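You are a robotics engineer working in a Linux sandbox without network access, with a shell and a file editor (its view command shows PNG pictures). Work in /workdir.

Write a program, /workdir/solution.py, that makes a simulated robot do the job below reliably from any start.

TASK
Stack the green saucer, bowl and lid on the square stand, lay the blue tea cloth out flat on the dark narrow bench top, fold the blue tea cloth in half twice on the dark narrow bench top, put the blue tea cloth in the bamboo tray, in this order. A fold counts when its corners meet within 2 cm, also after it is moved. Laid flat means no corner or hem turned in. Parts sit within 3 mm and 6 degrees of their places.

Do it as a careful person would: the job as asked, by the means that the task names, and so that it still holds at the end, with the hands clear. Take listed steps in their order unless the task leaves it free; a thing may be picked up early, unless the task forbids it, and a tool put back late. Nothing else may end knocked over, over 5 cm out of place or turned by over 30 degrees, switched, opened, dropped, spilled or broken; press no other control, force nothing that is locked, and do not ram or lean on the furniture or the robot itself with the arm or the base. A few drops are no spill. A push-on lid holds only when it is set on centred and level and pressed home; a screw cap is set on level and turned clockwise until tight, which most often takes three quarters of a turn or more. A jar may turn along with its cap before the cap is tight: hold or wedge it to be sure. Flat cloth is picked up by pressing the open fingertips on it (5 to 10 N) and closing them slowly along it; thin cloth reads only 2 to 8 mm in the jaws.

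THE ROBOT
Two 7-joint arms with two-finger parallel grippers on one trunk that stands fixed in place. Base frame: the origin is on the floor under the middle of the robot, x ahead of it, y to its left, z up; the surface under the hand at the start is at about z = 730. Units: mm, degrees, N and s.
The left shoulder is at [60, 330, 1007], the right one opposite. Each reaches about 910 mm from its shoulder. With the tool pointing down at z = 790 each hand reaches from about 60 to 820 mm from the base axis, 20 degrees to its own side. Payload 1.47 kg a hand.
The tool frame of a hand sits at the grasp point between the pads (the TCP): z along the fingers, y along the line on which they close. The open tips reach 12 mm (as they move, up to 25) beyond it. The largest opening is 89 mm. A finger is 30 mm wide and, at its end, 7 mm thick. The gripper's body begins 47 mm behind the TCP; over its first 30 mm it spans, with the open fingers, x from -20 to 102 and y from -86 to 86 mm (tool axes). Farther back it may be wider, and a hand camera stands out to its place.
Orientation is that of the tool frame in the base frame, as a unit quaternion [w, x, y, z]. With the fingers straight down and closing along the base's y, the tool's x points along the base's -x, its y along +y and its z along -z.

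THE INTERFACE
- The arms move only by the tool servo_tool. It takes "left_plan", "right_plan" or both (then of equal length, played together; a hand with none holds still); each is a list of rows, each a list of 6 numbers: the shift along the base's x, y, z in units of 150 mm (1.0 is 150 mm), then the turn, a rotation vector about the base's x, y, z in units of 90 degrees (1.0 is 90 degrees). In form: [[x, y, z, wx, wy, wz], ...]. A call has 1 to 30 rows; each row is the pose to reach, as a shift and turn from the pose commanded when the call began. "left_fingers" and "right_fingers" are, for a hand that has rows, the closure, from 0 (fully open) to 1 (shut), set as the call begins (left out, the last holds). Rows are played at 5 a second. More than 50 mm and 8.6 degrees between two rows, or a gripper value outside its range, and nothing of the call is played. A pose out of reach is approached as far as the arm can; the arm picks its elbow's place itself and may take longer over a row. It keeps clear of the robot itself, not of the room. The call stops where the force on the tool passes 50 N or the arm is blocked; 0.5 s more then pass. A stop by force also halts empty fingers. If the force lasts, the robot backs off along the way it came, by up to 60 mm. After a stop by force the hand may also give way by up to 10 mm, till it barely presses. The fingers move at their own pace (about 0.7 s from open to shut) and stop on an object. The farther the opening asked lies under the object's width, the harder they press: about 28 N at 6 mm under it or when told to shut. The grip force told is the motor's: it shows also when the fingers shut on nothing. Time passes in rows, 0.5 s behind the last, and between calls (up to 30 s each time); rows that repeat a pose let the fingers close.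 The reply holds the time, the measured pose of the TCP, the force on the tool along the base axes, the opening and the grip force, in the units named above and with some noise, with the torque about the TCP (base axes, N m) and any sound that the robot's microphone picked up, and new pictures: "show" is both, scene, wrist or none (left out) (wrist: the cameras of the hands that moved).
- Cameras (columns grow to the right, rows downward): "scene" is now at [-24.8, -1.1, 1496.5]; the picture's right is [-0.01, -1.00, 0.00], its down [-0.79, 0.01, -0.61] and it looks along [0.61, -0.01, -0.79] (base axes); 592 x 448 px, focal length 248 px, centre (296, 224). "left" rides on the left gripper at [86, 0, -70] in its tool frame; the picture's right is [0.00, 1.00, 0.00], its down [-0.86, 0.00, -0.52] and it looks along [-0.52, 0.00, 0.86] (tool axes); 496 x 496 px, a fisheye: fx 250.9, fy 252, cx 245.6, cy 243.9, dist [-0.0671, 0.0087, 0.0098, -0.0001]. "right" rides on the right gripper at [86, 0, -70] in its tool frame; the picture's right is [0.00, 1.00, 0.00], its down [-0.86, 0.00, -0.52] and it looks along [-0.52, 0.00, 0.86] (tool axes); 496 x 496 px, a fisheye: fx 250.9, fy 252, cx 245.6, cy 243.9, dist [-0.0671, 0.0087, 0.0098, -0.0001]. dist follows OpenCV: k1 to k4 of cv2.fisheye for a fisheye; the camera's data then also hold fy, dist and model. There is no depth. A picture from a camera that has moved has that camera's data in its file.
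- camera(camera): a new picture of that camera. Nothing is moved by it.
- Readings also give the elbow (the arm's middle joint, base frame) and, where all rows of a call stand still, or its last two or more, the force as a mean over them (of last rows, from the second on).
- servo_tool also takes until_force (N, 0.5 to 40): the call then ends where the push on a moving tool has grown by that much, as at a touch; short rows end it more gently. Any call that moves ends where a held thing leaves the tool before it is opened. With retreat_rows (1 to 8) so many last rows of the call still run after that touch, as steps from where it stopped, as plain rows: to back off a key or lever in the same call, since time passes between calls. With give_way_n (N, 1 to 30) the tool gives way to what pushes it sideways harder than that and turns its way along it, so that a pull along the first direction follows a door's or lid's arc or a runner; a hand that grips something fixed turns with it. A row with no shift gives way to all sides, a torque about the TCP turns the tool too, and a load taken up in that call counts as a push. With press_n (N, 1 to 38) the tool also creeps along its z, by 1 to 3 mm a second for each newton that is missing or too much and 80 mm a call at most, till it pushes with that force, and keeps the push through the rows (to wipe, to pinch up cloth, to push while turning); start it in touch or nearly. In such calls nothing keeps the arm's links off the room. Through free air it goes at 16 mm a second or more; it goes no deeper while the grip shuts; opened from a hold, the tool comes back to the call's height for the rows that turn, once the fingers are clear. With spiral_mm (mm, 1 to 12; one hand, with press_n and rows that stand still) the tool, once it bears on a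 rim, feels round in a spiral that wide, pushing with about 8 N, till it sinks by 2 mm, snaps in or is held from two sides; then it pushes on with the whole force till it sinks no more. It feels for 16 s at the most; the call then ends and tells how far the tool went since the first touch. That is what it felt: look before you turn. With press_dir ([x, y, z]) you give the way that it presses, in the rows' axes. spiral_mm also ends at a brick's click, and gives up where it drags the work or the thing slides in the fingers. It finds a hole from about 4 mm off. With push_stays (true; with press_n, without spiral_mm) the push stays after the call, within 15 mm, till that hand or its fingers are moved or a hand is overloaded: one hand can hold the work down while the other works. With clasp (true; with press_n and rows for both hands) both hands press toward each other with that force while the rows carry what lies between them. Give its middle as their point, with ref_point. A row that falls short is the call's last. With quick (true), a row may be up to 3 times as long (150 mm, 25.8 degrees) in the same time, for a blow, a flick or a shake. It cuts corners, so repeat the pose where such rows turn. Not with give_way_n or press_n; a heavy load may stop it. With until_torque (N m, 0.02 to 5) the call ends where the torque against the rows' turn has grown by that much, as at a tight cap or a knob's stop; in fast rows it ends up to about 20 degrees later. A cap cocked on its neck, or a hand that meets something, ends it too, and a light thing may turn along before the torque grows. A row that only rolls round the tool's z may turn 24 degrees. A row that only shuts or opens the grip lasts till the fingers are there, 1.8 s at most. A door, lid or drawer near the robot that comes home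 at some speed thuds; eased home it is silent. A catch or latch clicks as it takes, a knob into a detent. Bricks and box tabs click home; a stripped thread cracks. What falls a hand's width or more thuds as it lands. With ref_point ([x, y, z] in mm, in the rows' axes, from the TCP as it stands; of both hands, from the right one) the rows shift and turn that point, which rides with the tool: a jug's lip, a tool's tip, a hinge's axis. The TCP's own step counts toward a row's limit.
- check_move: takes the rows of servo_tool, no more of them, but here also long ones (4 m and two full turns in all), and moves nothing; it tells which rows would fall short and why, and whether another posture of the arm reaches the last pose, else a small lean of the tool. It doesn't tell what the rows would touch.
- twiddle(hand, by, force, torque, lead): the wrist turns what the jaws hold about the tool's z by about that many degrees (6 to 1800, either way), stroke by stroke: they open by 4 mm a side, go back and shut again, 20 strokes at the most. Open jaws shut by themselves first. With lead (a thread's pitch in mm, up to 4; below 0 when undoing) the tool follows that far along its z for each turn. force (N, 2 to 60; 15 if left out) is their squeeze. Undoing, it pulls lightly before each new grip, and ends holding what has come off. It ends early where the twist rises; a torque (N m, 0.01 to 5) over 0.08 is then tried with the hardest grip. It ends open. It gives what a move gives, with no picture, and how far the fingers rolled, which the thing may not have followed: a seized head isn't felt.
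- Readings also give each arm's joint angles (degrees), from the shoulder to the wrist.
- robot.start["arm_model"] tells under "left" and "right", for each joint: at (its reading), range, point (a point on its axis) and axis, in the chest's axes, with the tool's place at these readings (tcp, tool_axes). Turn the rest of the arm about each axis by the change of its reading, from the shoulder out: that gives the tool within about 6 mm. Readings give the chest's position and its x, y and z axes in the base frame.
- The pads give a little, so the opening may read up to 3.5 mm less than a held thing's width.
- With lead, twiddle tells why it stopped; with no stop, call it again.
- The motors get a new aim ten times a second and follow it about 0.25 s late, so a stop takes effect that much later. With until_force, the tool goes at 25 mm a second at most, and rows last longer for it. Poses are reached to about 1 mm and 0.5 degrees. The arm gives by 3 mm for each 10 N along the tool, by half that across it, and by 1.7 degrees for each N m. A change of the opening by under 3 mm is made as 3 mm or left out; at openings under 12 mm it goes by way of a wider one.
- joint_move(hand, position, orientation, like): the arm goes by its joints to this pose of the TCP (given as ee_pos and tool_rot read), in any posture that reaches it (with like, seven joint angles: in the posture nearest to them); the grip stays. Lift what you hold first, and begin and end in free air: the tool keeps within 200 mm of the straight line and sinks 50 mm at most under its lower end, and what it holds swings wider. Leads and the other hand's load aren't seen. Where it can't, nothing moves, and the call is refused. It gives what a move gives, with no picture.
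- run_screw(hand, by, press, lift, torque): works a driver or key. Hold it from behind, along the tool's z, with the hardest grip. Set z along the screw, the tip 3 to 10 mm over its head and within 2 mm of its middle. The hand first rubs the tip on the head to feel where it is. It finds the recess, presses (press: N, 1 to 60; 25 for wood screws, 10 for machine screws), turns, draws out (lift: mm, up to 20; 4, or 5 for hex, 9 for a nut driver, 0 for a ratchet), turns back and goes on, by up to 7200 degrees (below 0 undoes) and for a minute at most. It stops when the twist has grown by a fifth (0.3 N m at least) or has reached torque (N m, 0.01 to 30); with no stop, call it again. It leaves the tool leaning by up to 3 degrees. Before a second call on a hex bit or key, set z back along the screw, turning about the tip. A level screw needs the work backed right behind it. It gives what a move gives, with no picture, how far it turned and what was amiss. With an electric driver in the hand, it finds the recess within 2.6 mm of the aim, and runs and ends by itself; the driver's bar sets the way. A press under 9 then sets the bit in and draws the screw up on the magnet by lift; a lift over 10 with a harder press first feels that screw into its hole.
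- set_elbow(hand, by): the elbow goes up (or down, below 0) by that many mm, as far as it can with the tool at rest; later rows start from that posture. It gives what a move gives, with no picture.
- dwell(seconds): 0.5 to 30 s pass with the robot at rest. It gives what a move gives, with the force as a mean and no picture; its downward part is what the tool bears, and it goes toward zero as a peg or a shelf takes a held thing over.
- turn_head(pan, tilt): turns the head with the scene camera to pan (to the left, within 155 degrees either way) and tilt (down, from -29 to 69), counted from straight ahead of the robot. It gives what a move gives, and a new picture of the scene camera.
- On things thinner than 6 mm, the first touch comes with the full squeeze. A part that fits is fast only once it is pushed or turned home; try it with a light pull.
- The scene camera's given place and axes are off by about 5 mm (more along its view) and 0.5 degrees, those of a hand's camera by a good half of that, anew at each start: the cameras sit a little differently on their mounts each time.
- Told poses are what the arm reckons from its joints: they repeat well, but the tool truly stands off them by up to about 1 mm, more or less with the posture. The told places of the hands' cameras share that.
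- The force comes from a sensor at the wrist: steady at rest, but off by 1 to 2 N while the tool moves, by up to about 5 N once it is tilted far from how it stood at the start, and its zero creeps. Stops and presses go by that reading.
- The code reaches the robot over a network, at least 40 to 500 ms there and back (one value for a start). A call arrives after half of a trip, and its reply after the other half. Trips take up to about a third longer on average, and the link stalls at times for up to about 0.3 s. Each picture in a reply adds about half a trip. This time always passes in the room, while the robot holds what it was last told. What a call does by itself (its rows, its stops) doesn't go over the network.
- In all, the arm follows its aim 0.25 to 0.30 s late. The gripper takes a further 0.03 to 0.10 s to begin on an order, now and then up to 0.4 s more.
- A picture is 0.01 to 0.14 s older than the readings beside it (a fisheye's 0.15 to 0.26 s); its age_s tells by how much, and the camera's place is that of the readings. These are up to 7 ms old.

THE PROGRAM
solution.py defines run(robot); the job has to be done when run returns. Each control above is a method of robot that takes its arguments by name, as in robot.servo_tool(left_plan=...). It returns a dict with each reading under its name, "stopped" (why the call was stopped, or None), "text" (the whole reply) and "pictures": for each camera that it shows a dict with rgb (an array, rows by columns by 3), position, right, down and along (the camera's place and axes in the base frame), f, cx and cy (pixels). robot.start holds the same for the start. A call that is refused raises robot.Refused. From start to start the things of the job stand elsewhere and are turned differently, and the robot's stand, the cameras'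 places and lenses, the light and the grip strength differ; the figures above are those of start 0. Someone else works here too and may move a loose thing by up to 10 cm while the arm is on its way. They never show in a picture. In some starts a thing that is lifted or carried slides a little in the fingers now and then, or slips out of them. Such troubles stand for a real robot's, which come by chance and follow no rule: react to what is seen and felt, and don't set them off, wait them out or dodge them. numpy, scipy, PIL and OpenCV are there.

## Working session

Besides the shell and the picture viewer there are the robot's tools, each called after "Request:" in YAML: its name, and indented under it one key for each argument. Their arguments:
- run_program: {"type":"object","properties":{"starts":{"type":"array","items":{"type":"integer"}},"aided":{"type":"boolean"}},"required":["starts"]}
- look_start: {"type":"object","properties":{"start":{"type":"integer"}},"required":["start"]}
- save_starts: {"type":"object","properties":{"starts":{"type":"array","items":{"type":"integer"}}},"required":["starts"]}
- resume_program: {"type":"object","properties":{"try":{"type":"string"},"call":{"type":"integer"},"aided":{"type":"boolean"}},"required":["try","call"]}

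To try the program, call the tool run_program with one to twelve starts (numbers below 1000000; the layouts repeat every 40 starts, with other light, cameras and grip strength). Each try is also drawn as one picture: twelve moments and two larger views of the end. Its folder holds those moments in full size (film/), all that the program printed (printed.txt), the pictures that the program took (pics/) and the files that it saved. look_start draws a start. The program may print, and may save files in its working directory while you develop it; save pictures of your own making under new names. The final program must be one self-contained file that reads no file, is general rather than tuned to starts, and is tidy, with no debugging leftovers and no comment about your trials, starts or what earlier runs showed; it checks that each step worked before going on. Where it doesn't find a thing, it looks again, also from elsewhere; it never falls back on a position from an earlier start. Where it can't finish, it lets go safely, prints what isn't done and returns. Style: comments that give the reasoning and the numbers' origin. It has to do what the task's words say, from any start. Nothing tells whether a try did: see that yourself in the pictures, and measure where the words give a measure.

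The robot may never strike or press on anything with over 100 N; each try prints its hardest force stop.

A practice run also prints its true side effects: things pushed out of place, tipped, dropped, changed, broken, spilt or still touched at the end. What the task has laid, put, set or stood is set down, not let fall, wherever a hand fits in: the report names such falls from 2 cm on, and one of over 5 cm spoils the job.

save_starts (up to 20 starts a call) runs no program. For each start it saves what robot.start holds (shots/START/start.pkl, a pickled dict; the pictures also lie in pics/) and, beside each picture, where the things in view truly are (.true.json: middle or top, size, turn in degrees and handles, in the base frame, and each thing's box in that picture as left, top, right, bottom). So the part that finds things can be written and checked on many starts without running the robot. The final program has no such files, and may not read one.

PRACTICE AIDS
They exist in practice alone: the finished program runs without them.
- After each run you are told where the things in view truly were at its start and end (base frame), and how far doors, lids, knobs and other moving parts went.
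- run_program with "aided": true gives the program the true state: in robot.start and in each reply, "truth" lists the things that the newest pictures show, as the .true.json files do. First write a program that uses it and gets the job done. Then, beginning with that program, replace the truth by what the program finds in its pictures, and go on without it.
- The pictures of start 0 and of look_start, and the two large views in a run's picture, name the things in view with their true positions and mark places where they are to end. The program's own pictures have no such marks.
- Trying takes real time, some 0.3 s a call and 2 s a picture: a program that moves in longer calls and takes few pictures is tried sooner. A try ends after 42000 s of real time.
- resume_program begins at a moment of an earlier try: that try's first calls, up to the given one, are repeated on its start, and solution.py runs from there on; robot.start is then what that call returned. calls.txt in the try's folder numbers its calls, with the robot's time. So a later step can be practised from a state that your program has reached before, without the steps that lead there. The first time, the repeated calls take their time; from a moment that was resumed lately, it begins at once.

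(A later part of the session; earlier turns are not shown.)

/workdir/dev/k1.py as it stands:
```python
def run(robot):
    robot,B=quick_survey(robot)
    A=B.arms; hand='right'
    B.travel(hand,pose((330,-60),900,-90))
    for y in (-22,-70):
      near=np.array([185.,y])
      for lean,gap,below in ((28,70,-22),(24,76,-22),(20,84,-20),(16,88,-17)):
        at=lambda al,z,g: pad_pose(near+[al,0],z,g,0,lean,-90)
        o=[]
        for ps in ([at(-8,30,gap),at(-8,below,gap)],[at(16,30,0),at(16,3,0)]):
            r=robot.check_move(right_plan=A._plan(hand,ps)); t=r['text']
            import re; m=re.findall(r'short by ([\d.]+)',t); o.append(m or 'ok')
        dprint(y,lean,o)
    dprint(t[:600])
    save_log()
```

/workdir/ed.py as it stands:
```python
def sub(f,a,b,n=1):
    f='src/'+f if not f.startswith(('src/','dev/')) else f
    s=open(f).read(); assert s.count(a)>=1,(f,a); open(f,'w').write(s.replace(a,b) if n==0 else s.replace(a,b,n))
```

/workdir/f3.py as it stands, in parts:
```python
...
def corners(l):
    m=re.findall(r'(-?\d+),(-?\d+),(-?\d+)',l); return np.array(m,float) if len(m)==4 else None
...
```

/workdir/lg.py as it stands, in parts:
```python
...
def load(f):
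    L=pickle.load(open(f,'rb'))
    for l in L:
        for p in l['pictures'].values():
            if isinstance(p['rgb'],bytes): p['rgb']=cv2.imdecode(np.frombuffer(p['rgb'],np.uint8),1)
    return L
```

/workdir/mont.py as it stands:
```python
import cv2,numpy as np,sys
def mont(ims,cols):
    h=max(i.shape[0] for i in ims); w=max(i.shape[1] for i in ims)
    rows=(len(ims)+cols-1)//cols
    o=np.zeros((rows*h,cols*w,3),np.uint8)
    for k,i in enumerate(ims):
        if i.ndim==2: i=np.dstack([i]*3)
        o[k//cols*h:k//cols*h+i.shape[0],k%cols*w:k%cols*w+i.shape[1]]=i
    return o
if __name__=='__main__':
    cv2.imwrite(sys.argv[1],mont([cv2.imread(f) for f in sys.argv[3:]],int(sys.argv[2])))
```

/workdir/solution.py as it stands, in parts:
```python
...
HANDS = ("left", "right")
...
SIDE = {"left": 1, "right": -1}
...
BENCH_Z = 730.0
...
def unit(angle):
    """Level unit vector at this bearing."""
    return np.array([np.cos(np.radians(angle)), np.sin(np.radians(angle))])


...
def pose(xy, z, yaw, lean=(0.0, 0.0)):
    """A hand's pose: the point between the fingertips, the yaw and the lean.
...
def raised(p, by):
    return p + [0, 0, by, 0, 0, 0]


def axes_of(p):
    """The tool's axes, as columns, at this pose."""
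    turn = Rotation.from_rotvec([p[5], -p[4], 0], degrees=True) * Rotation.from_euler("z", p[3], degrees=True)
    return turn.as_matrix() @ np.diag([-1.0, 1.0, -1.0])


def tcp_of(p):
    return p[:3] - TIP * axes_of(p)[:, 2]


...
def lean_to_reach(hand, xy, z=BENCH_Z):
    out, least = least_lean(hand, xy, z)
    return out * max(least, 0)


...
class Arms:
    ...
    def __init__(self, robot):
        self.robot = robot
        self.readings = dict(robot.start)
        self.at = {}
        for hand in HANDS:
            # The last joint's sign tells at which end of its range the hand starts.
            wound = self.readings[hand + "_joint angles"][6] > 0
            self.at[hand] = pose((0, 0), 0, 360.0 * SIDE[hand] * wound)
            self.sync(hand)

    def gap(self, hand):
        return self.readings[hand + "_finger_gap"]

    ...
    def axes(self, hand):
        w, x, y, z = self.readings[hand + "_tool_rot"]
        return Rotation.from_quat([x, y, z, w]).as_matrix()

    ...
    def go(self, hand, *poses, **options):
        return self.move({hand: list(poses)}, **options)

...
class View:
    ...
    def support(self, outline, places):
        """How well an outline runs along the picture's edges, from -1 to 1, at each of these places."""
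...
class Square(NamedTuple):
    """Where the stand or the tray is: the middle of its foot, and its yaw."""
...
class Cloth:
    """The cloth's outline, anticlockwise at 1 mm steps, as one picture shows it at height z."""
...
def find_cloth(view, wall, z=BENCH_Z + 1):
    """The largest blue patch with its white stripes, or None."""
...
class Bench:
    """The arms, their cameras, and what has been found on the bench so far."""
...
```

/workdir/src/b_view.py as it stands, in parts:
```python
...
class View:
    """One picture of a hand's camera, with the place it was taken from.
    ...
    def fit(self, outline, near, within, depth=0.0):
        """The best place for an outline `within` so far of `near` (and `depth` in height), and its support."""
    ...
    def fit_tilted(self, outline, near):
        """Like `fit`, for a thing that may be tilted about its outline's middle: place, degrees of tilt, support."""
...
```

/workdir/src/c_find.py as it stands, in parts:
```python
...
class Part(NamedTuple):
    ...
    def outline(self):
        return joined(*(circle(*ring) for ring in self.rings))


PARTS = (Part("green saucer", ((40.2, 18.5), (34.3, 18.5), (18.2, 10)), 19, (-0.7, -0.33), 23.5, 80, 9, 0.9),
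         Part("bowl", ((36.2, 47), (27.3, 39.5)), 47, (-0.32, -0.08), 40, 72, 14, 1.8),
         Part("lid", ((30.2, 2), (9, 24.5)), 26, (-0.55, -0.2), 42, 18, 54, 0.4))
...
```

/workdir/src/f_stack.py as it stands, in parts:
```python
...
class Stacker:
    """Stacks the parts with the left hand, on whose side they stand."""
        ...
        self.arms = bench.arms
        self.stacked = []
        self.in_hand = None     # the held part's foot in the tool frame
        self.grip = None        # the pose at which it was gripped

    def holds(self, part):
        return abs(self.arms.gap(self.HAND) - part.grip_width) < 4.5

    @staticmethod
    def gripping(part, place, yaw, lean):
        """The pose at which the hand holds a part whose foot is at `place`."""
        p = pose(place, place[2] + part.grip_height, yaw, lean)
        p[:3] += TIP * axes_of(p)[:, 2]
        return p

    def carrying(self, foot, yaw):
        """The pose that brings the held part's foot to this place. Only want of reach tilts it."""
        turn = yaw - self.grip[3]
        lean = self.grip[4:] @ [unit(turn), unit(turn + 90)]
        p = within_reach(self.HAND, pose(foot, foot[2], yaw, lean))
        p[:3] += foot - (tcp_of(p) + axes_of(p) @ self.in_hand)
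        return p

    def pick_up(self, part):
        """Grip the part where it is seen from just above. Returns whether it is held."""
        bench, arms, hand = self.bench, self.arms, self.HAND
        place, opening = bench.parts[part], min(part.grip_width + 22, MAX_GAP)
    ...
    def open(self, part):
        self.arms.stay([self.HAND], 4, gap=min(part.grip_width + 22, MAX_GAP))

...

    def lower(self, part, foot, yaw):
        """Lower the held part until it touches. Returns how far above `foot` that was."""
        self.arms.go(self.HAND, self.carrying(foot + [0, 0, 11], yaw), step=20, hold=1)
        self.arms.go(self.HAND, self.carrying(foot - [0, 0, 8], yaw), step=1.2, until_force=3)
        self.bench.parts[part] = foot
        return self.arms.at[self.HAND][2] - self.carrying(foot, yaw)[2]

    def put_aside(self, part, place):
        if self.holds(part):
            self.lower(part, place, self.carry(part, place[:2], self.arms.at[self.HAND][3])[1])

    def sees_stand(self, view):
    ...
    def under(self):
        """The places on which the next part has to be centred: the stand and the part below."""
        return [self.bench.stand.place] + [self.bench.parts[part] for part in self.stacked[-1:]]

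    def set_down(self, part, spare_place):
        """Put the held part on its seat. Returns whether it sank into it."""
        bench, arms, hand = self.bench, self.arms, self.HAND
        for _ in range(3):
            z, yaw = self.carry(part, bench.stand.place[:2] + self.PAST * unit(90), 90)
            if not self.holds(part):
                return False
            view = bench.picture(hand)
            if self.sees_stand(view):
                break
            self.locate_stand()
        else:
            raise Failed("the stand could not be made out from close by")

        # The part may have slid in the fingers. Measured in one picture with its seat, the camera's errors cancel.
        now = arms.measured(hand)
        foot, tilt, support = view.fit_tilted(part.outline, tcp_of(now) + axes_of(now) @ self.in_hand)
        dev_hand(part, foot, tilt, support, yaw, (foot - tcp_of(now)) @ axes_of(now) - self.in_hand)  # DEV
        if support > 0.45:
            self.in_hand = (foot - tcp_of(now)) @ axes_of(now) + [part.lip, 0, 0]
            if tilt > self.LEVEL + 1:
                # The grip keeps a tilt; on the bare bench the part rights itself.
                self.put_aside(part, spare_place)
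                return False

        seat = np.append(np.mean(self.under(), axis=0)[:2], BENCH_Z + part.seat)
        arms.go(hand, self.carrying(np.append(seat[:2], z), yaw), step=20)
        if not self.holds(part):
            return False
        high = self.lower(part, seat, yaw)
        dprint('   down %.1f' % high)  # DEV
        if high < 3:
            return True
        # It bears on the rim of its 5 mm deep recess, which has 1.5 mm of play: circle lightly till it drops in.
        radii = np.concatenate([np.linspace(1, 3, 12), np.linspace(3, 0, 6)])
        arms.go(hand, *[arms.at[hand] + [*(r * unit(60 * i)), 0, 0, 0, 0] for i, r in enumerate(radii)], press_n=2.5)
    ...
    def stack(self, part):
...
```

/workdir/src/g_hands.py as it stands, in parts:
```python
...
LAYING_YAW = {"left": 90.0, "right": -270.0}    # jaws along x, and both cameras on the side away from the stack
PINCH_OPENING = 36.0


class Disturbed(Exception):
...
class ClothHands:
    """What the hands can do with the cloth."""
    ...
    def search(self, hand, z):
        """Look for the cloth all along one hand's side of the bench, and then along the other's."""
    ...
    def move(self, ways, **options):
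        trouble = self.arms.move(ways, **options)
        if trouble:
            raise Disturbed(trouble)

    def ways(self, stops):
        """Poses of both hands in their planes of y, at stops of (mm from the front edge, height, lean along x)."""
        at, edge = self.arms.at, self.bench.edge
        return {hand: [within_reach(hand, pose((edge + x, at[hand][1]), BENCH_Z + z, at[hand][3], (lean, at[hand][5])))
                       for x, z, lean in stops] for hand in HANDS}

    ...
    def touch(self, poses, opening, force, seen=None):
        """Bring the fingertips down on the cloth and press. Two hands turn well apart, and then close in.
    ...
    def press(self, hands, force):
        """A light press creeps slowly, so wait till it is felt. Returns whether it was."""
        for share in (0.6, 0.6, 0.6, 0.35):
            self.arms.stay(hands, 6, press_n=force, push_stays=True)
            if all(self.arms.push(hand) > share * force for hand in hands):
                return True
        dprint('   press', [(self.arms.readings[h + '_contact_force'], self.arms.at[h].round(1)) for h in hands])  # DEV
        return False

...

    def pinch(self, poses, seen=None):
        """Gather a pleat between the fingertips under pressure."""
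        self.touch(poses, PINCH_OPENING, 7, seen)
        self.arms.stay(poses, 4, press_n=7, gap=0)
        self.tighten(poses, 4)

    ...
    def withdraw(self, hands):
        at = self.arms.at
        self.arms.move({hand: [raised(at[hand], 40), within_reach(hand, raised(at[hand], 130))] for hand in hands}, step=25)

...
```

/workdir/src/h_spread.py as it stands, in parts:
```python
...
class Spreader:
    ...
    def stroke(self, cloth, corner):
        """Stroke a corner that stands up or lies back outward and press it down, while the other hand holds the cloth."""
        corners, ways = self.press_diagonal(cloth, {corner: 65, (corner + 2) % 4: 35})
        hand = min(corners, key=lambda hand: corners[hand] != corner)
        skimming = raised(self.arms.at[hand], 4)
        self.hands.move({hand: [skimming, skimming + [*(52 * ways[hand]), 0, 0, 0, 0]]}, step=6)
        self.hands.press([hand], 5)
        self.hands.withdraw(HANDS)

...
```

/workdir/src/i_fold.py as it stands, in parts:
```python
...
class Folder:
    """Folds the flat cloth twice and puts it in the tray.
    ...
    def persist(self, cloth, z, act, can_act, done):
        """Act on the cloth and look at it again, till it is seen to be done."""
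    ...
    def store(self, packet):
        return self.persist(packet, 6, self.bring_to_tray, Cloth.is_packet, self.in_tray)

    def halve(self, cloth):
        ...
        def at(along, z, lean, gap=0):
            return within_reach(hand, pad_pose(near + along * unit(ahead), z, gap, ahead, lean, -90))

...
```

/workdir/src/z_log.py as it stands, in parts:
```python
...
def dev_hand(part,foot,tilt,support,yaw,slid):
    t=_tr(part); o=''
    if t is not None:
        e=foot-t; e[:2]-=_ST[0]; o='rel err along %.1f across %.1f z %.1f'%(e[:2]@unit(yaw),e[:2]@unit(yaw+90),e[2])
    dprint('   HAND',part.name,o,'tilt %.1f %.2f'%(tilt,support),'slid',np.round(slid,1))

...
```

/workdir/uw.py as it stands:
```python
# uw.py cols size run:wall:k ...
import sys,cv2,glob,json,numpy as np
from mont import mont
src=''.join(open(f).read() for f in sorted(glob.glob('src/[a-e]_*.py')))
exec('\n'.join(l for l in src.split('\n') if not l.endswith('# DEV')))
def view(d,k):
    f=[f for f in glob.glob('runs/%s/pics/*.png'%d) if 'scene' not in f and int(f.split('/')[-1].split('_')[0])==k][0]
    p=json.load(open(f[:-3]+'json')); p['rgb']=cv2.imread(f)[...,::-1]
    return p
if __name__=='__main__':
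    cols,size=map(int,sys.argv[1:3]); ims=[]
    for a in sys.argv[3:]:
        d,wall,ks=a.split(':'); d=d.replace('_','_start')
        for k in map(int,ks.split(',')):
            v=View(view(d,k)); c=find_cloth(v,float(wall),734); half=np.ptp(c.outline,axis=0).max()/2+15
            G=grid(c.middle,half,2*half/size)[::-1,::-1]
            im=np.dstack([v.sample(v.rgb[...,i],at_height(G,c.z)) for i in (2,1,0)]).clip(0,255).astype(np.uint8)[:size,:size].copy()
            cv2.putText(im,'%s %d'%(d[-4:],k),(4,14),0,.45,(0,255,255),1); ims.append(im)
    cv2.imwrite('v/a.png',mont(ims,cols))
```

View /workdir/v/a.png

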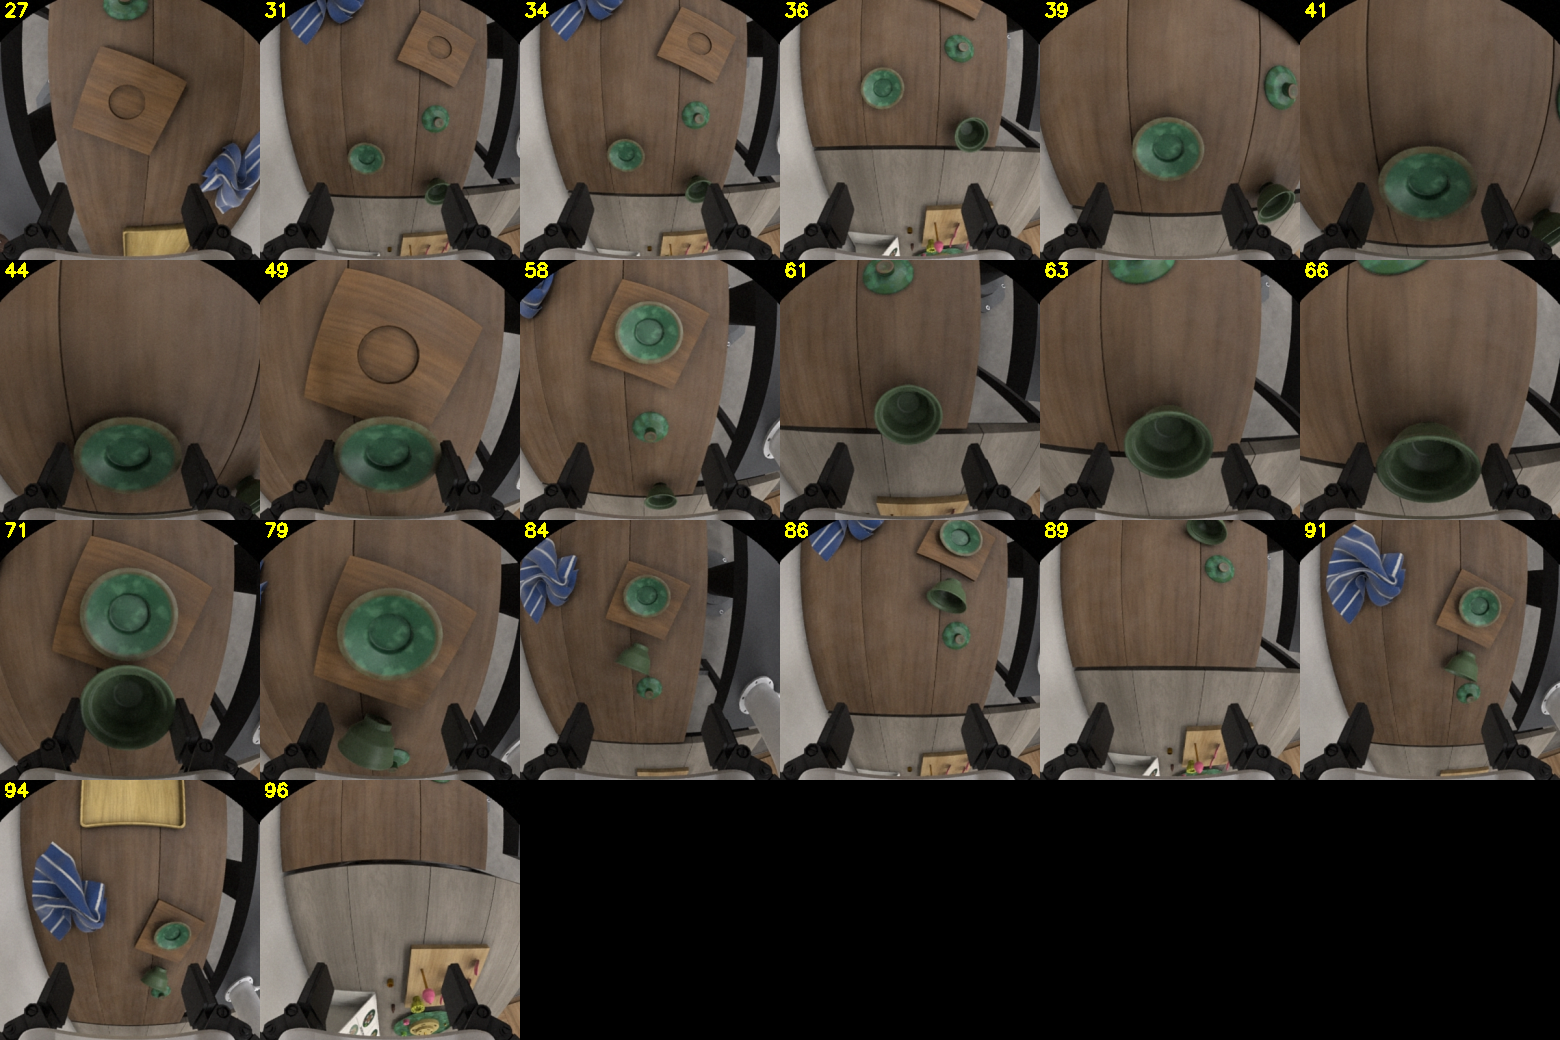

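```bash
cd /workdir && cat > t20.py <<'E'
exec(open('uw.py').read().split("if __name__")[0])
d='089_start5035'; part=PARTS[1]
v66=View(view(d,66)); v=View(view(d,71))
seen=v66.fit_tilted(part.outline,np.array([338,474,730.])); print('grip',seen)
exp=seen[0]-v66.place+v.place; print('expected',exp)
print('program',v.fit_tilted(part.outline,exp))
mid=np.array([0,0,40.])
best=[]
for t in range(-50,51,10):
  for u in (-10,0,10):
    turn=Rotation.from_rotvec([t,u,0],degrees=True)
    o=(turn.apply(part.outline[0]-mid)+mid,turn.apply(part.outline[1]))
    p,s=v.fit(o,exp,16,depth=18); best.append((round(s,2),t,u,(p-exp).round()))
print(sorted(best,key=lambda b:-b[0])[:5])
im=[cv2.resize(view(d,k)['rgb'][130:430,96:396,::-1],(520,520),interpolation=cv2.INTER_CUBIC) for k in (66,71)]
im.append(cv2.resize([view('089_start5033',int(f.split('/')[-1].split('_')[0])) for f in sorted(glob.glob('runs/089_start5033/pics/*left.png')) if abs(json.load(open(f[:-3]+'json'))['position'][2]-880)<4][0]['rgb'][130:430,96:396,::-1],(520,520),interpolation=cv2.INTER_CUBIC))
cv2.imwrite('v/a.png',np.hstack(im))
E
time python3 t20.py; grep -h 'HAND' runs/0[5-8]*_start*/dev.txt | python3 -c "
import sys,re,numpy as np
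R=[(l.split()[1],float(re.search(r'tilt (\S+) (\S+)',l)[1]),float(re.search(r'tilt (\S+) (\S+)',l)[2]),l) for l in sys.stdin]
print(len(R))
for n in ('green','bowl','lid'):
    print(n,np.percentile([r[2] for r in R if r[0]==n],[0,2,10,50]))
for r in R:
    if r[2]<.55 or r[1]>5: print(r[3].strip())
"
```

```text
grip (array([338.68961534, 477.01258601, 722.63424958]), np.float64(1.34979255085669), np.float64(0.6465848990524707))
expected [365.18961534 232.31258601 763.23424958]
program (array([368.91935741, 218.25510251, 757.58346534]), np.float64(8.99500766697543), np.float64(0.4120777869478354))
[(np.float64(0.6), 20, 0, array([  1.,  -4., -20.])), (np.float64(0.58), 10, 0, array([  0.,  -8., -14.])), (np.float64(0.53), 20, 10, array([  1.,  -3., -21.])), (np.float64(0.52), 20, -10, array([  1.,  -2., -23.])), (np.float64(0.49), 10, 10, array([  3.,  -1., -19.]))]
273
green [0.58  0.598 0.61  0.64 ]
bowl [-1.      0.2348  0.62    0.65  ]
lid [0.55   0.5576 0.578  0.61  ]
HAND bowl rel err along -4.9 across -1.1 z 11.4 tilt 0.0 -1.00 slid [-0. -0.  0.]
HAND green saucer rel err along 1.1 across 1.6 z -0.1 tilt 9.3 0.59 slid [-2.5  0.2  2.6]
HAND bowl rel err along 1.6 across 1.3 z 11.2 tilt 0.0 -1.00 slid [0. 0. 0.]
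HAND bowl rel err along 2.1 across 1.4 z -1.0 tilt 6.2 0.65 slid [-2.2 -0.6  2.4]
HAND bowl rel err along -2.7 across -3.3 z 4.0 tilt 2.1 0.47 slid [ 0.2 -1.3  7.8]
HAND bowl rel err along -6.6 across 1.9 z 4.8 tilt 4.4 0.48 slid [4.1 4.3 7.3]
real	0m36.568s
user	0m29.352s
sys	0m6.761s
```

View /workdir/v/a.png

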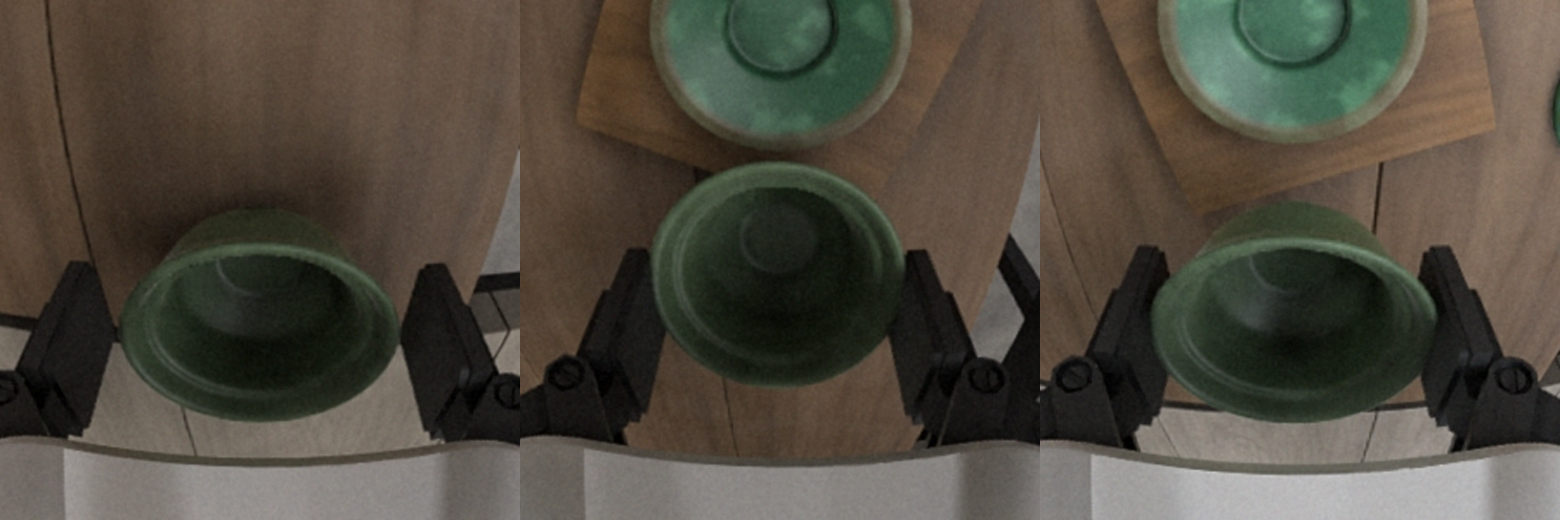

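```bash
cd /workdir && cp -r src src_old11 && python3 - <<'E'
from ed import sub
sub('f_stack.py','''    def lower(self, part, foot, yaw):
        """Lower the held part until it touches. Returns how far above `foot` that was."""
        self.arms.go(self.HAND, self.carrying(foot + [0, 0, 11], yaw), step=20, hold=1)
        self.arms.go(self.HAND, self.carrying(foot - [0, 0, 8], yaw), step=1.2, until_force=3)
''','''    def lower(self, part, foot, yaw, doubt=0):
        """Lower the held part until it touches. Returns how far above `foot` that was.

        `doubt` is how much higher or lower than thought it may hang in the fingers."""
        self.arms.go(self.HAND, self.carrying(foot + [0, 0, 11 + doubt], yaw), step=20, hold=1)
        self.arms.go(self.HAND, self.carrying(foot - [0, 0, 8 + doubt], yaw), step=1.2, until_force=3)
''')
sub('f_stack.py','''self.arms.at[self.HAND][3])[1])
''','''self.arms.at[self.HAND][3])[1], doubt=10)
''')
sub('f_stack.py','''        foot, tilt, support = view.fit_tilted(part.outline, tcp_of(now) + axes_of(now) @ self.in_hand)
        dev_hand(part, foot, tilt, support, yaw, (foot - tcp_of(now)) @ axes_of(now) - self.in_hand)  # DEV
        if support > 0.45:
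            self.in_hand = (foot - tcp_of(now)) @ axes_of(now) + [part.lip, 0, 0]
            if tilt > self.LEVEL + 1:
                # The grip keeps a tilt; on the bare bench the part rights itself.
                self.put_aside(part, spare_place)
                return False

        seat = np.append(np.mean(self.under(), axis=0)[:2], BENCH_Z + part.seat)
        arms.go(hand, self.carrying(np.append(seat[:2], z), yaw), step=20)
''','''        foot, tilt, support = self.find_held(part, view, tcp_of(now) + axes_of(now) @ self.in_hand)
        dev_hand(part, foot, tilt, support, yaw, (foot - tcp_of(now)) @ axes_of(now) - self.in_hand)  # DEV
        self.in_hand = (foot - tcp_of(now)) @ axes_of(now) + [part.lip, 0, 0]
        if support < 0.45 or tilt > self.LEVEL + 1:
            # The grip keeps a tilt; on the bare bench the part rights itself.
            print(f"The {part.name} has slid in the fingers; setting it down to take it anew.")
            self.put_aside(part, spare_place)
            return False

        # First up by as much as it has slid down, and only then over the stack.
        seat = np.append(np.mean(self.under(), axis=0)[:2], BENCH_Z + part.seat)
        arms.go(hand, *(self.carrying(np.append(place[:2], z), yaw) for place in (foot, seat)), step=20)
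''')
sub('f_stack.py','''    def set_down(self, part, spare_place):''','''    @staticmethod
    def find_held(part, view, gripped):
        """The held part's foot, its tilt and the fit's support. It may have slid down the pads by up to 25 mm."""
        fits = []
        for slid in (0, 10, 20):
            fits.append(view.fit_tilted(part.outline, gripped - [0, 0, slid]))
            if fits[-1][2] > 0.53:      # a true fit has 0.55 or more
                break
        return max(fits, key=lambda fit: fit[2])

    def set_down(self, part, spare_place):''')
sub('g_hands.py','''    def pinch(self, poses, seen=None):''','''    def stroke(self, hand, outward):
        """From a touch BEHIND_TIP, skim outward over the tip and press on it: that lays down one that stands up."""
        skimming = raised(self.arms.at[hand], 4)
        self.move({hand: [skimming, skimming + [*((BEHIND_TIP - 13) * outward), 0, 0, 0, 0]]}, step=6)
        self.press([hand], 5)

    def pinch(self, poses, seen=None):''')
sub('g_hands.py','''PINCH_OPENING = 36.0
''','''PINCH_OPENING = 36.0
BEHIND_TIP = 65.0       # so far in from a corner, the fingers come down clear of a tip that is bent up
''')
sub('h_spread.py','''{corner: 65, (corner + 2) % 4: 35})''','''{corner: BEHIND_TIP, (corner + 2) % 4: 35})''')
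sub('h_spread.py','''        skimming = raised(self.arms.at[hand], 4)
        self.hands.move({hand: [skimming, skimming + [*(52 * ways[hand]), 0, 0, 0, 0]]}, step=6)
        self.hands.press([hand], 5)
''','''        self.hands.stroke(hand, ways[hand])
''')
sub('i_fold.py','''        return self.persist(packet, 6, self.bring_to_tray, Cloth.is_packet, self.in_tray)
''','''        for act in (self.bring_to_tray, self.pat_corners):
            packet = self.persist(packet, 6, act, Cloth.is_packet, self.in_tray)
''')
s=open('src/i_fold.py').read().rstrip('\n')+'''

    def pat_corners(self, packet):
        """Stroke the four corners flat. The trailing turns the packet over, so a tip that was bent down now stands up."""
        hand, far_left, outward = self.HAND, packet.corners[2], unit(packet.yaw + 45)
        start = pose(far_left - BEHIND_TIP * outward, BENCH_Z + 9, LAYING_YAW[hand], lean_to_reach(hand, far_left))
        self.hands.touch({hand: start}, 0, 4, packet)
        self.hands.stroke(hand, outward)
        self.hands.withdraw([hand])
'''
open('src/i_fold.py','w').write(s)
E
./mkfinal.sh; diff cand_089.py solution.py | grep -c '^[<>]'
cat > t21.py <<'E'
import time
exec(open('uw.py').read().split("if __name__")[0].replace('[a-e]','[a-j]'))
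d='089_start5035'; part=PARTS[1]
v=View(view(d,71)); t=time.time()
exp=np.array([365.2,232.3,763.2]); f=Stacker.find_held(part,v,exp); print(f[0]-exp,f[1:],time.time()-t)
# dry run of the new step against a stand-in for the robot
class R:
    Refused=ValueError
    start={}
    def __init__(s):
        for h in HANDS:
            s.start.update({h+'_joint angles':[0]*6+[-100],h+'_finger_gap':0.2,h+'_contact_force':[0,0,5],h+'_tool_rot':[0,0,1,0],h+'_ee_pos':[400,380*SIDE[h],995]})
    def servo_tool(s,**k):
        a=np.array(k['right_plan']); print(len(a),(a[-1]*[150,150,150,90,90,90]).round(),{x:y for x,y in k.items() if 'plan' not in x}); return dict(stopped=None,text='')
    def camera(s,camera): return {'pictures':{'right':view('088_start4006',504)}}
B=Bench(R()); B.wall=847; B.tray=Square(np.array([600,-255,730.]),0.); B.stand=Square(np.array([621,270,730.]),74.)
B.arms.sync=lambda h:None; B.arms.at['right']=pose((600,-180),940,-270); B.arms.at['left']=pose((400,380),970,90)
c=find_cloth(View(view('088_start4006',501)),847,736); print(c.corners[2]); Folder(ClothHands(B)).pat_corners(c); print(B.arms.at['right'])
E
python3 t21.py
```

```text
1887 solution.py
0
63
[  0.34772814  -6.43581077 -17.54210804] (np.float64(15.138669304964493), np.float64(0.6171935507797545)) 2.140918016433716
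[ 666.86012277 -199.47210396]
6 [ 21. -65. -91.   0.   0.   0.] {'right_fingers': 1.0}
7 [   0.    0. -101.    0.    0.    0.] {}
6 [0. 0. 0. 0. 0. 0.] {'press_n': 4, 'push_stays': True}
10 [37. 37.  4.  0.  0.  0.] {}
6 [0. 0. 0. 0. 0. 0.] {'press_n': 5, 'push_stays': True}
6 [  0.   0. 130.   0.   0.   0.] {}
[ 657.65023515 -208.64695928  882.         -270.            0.
    0.        ]
```

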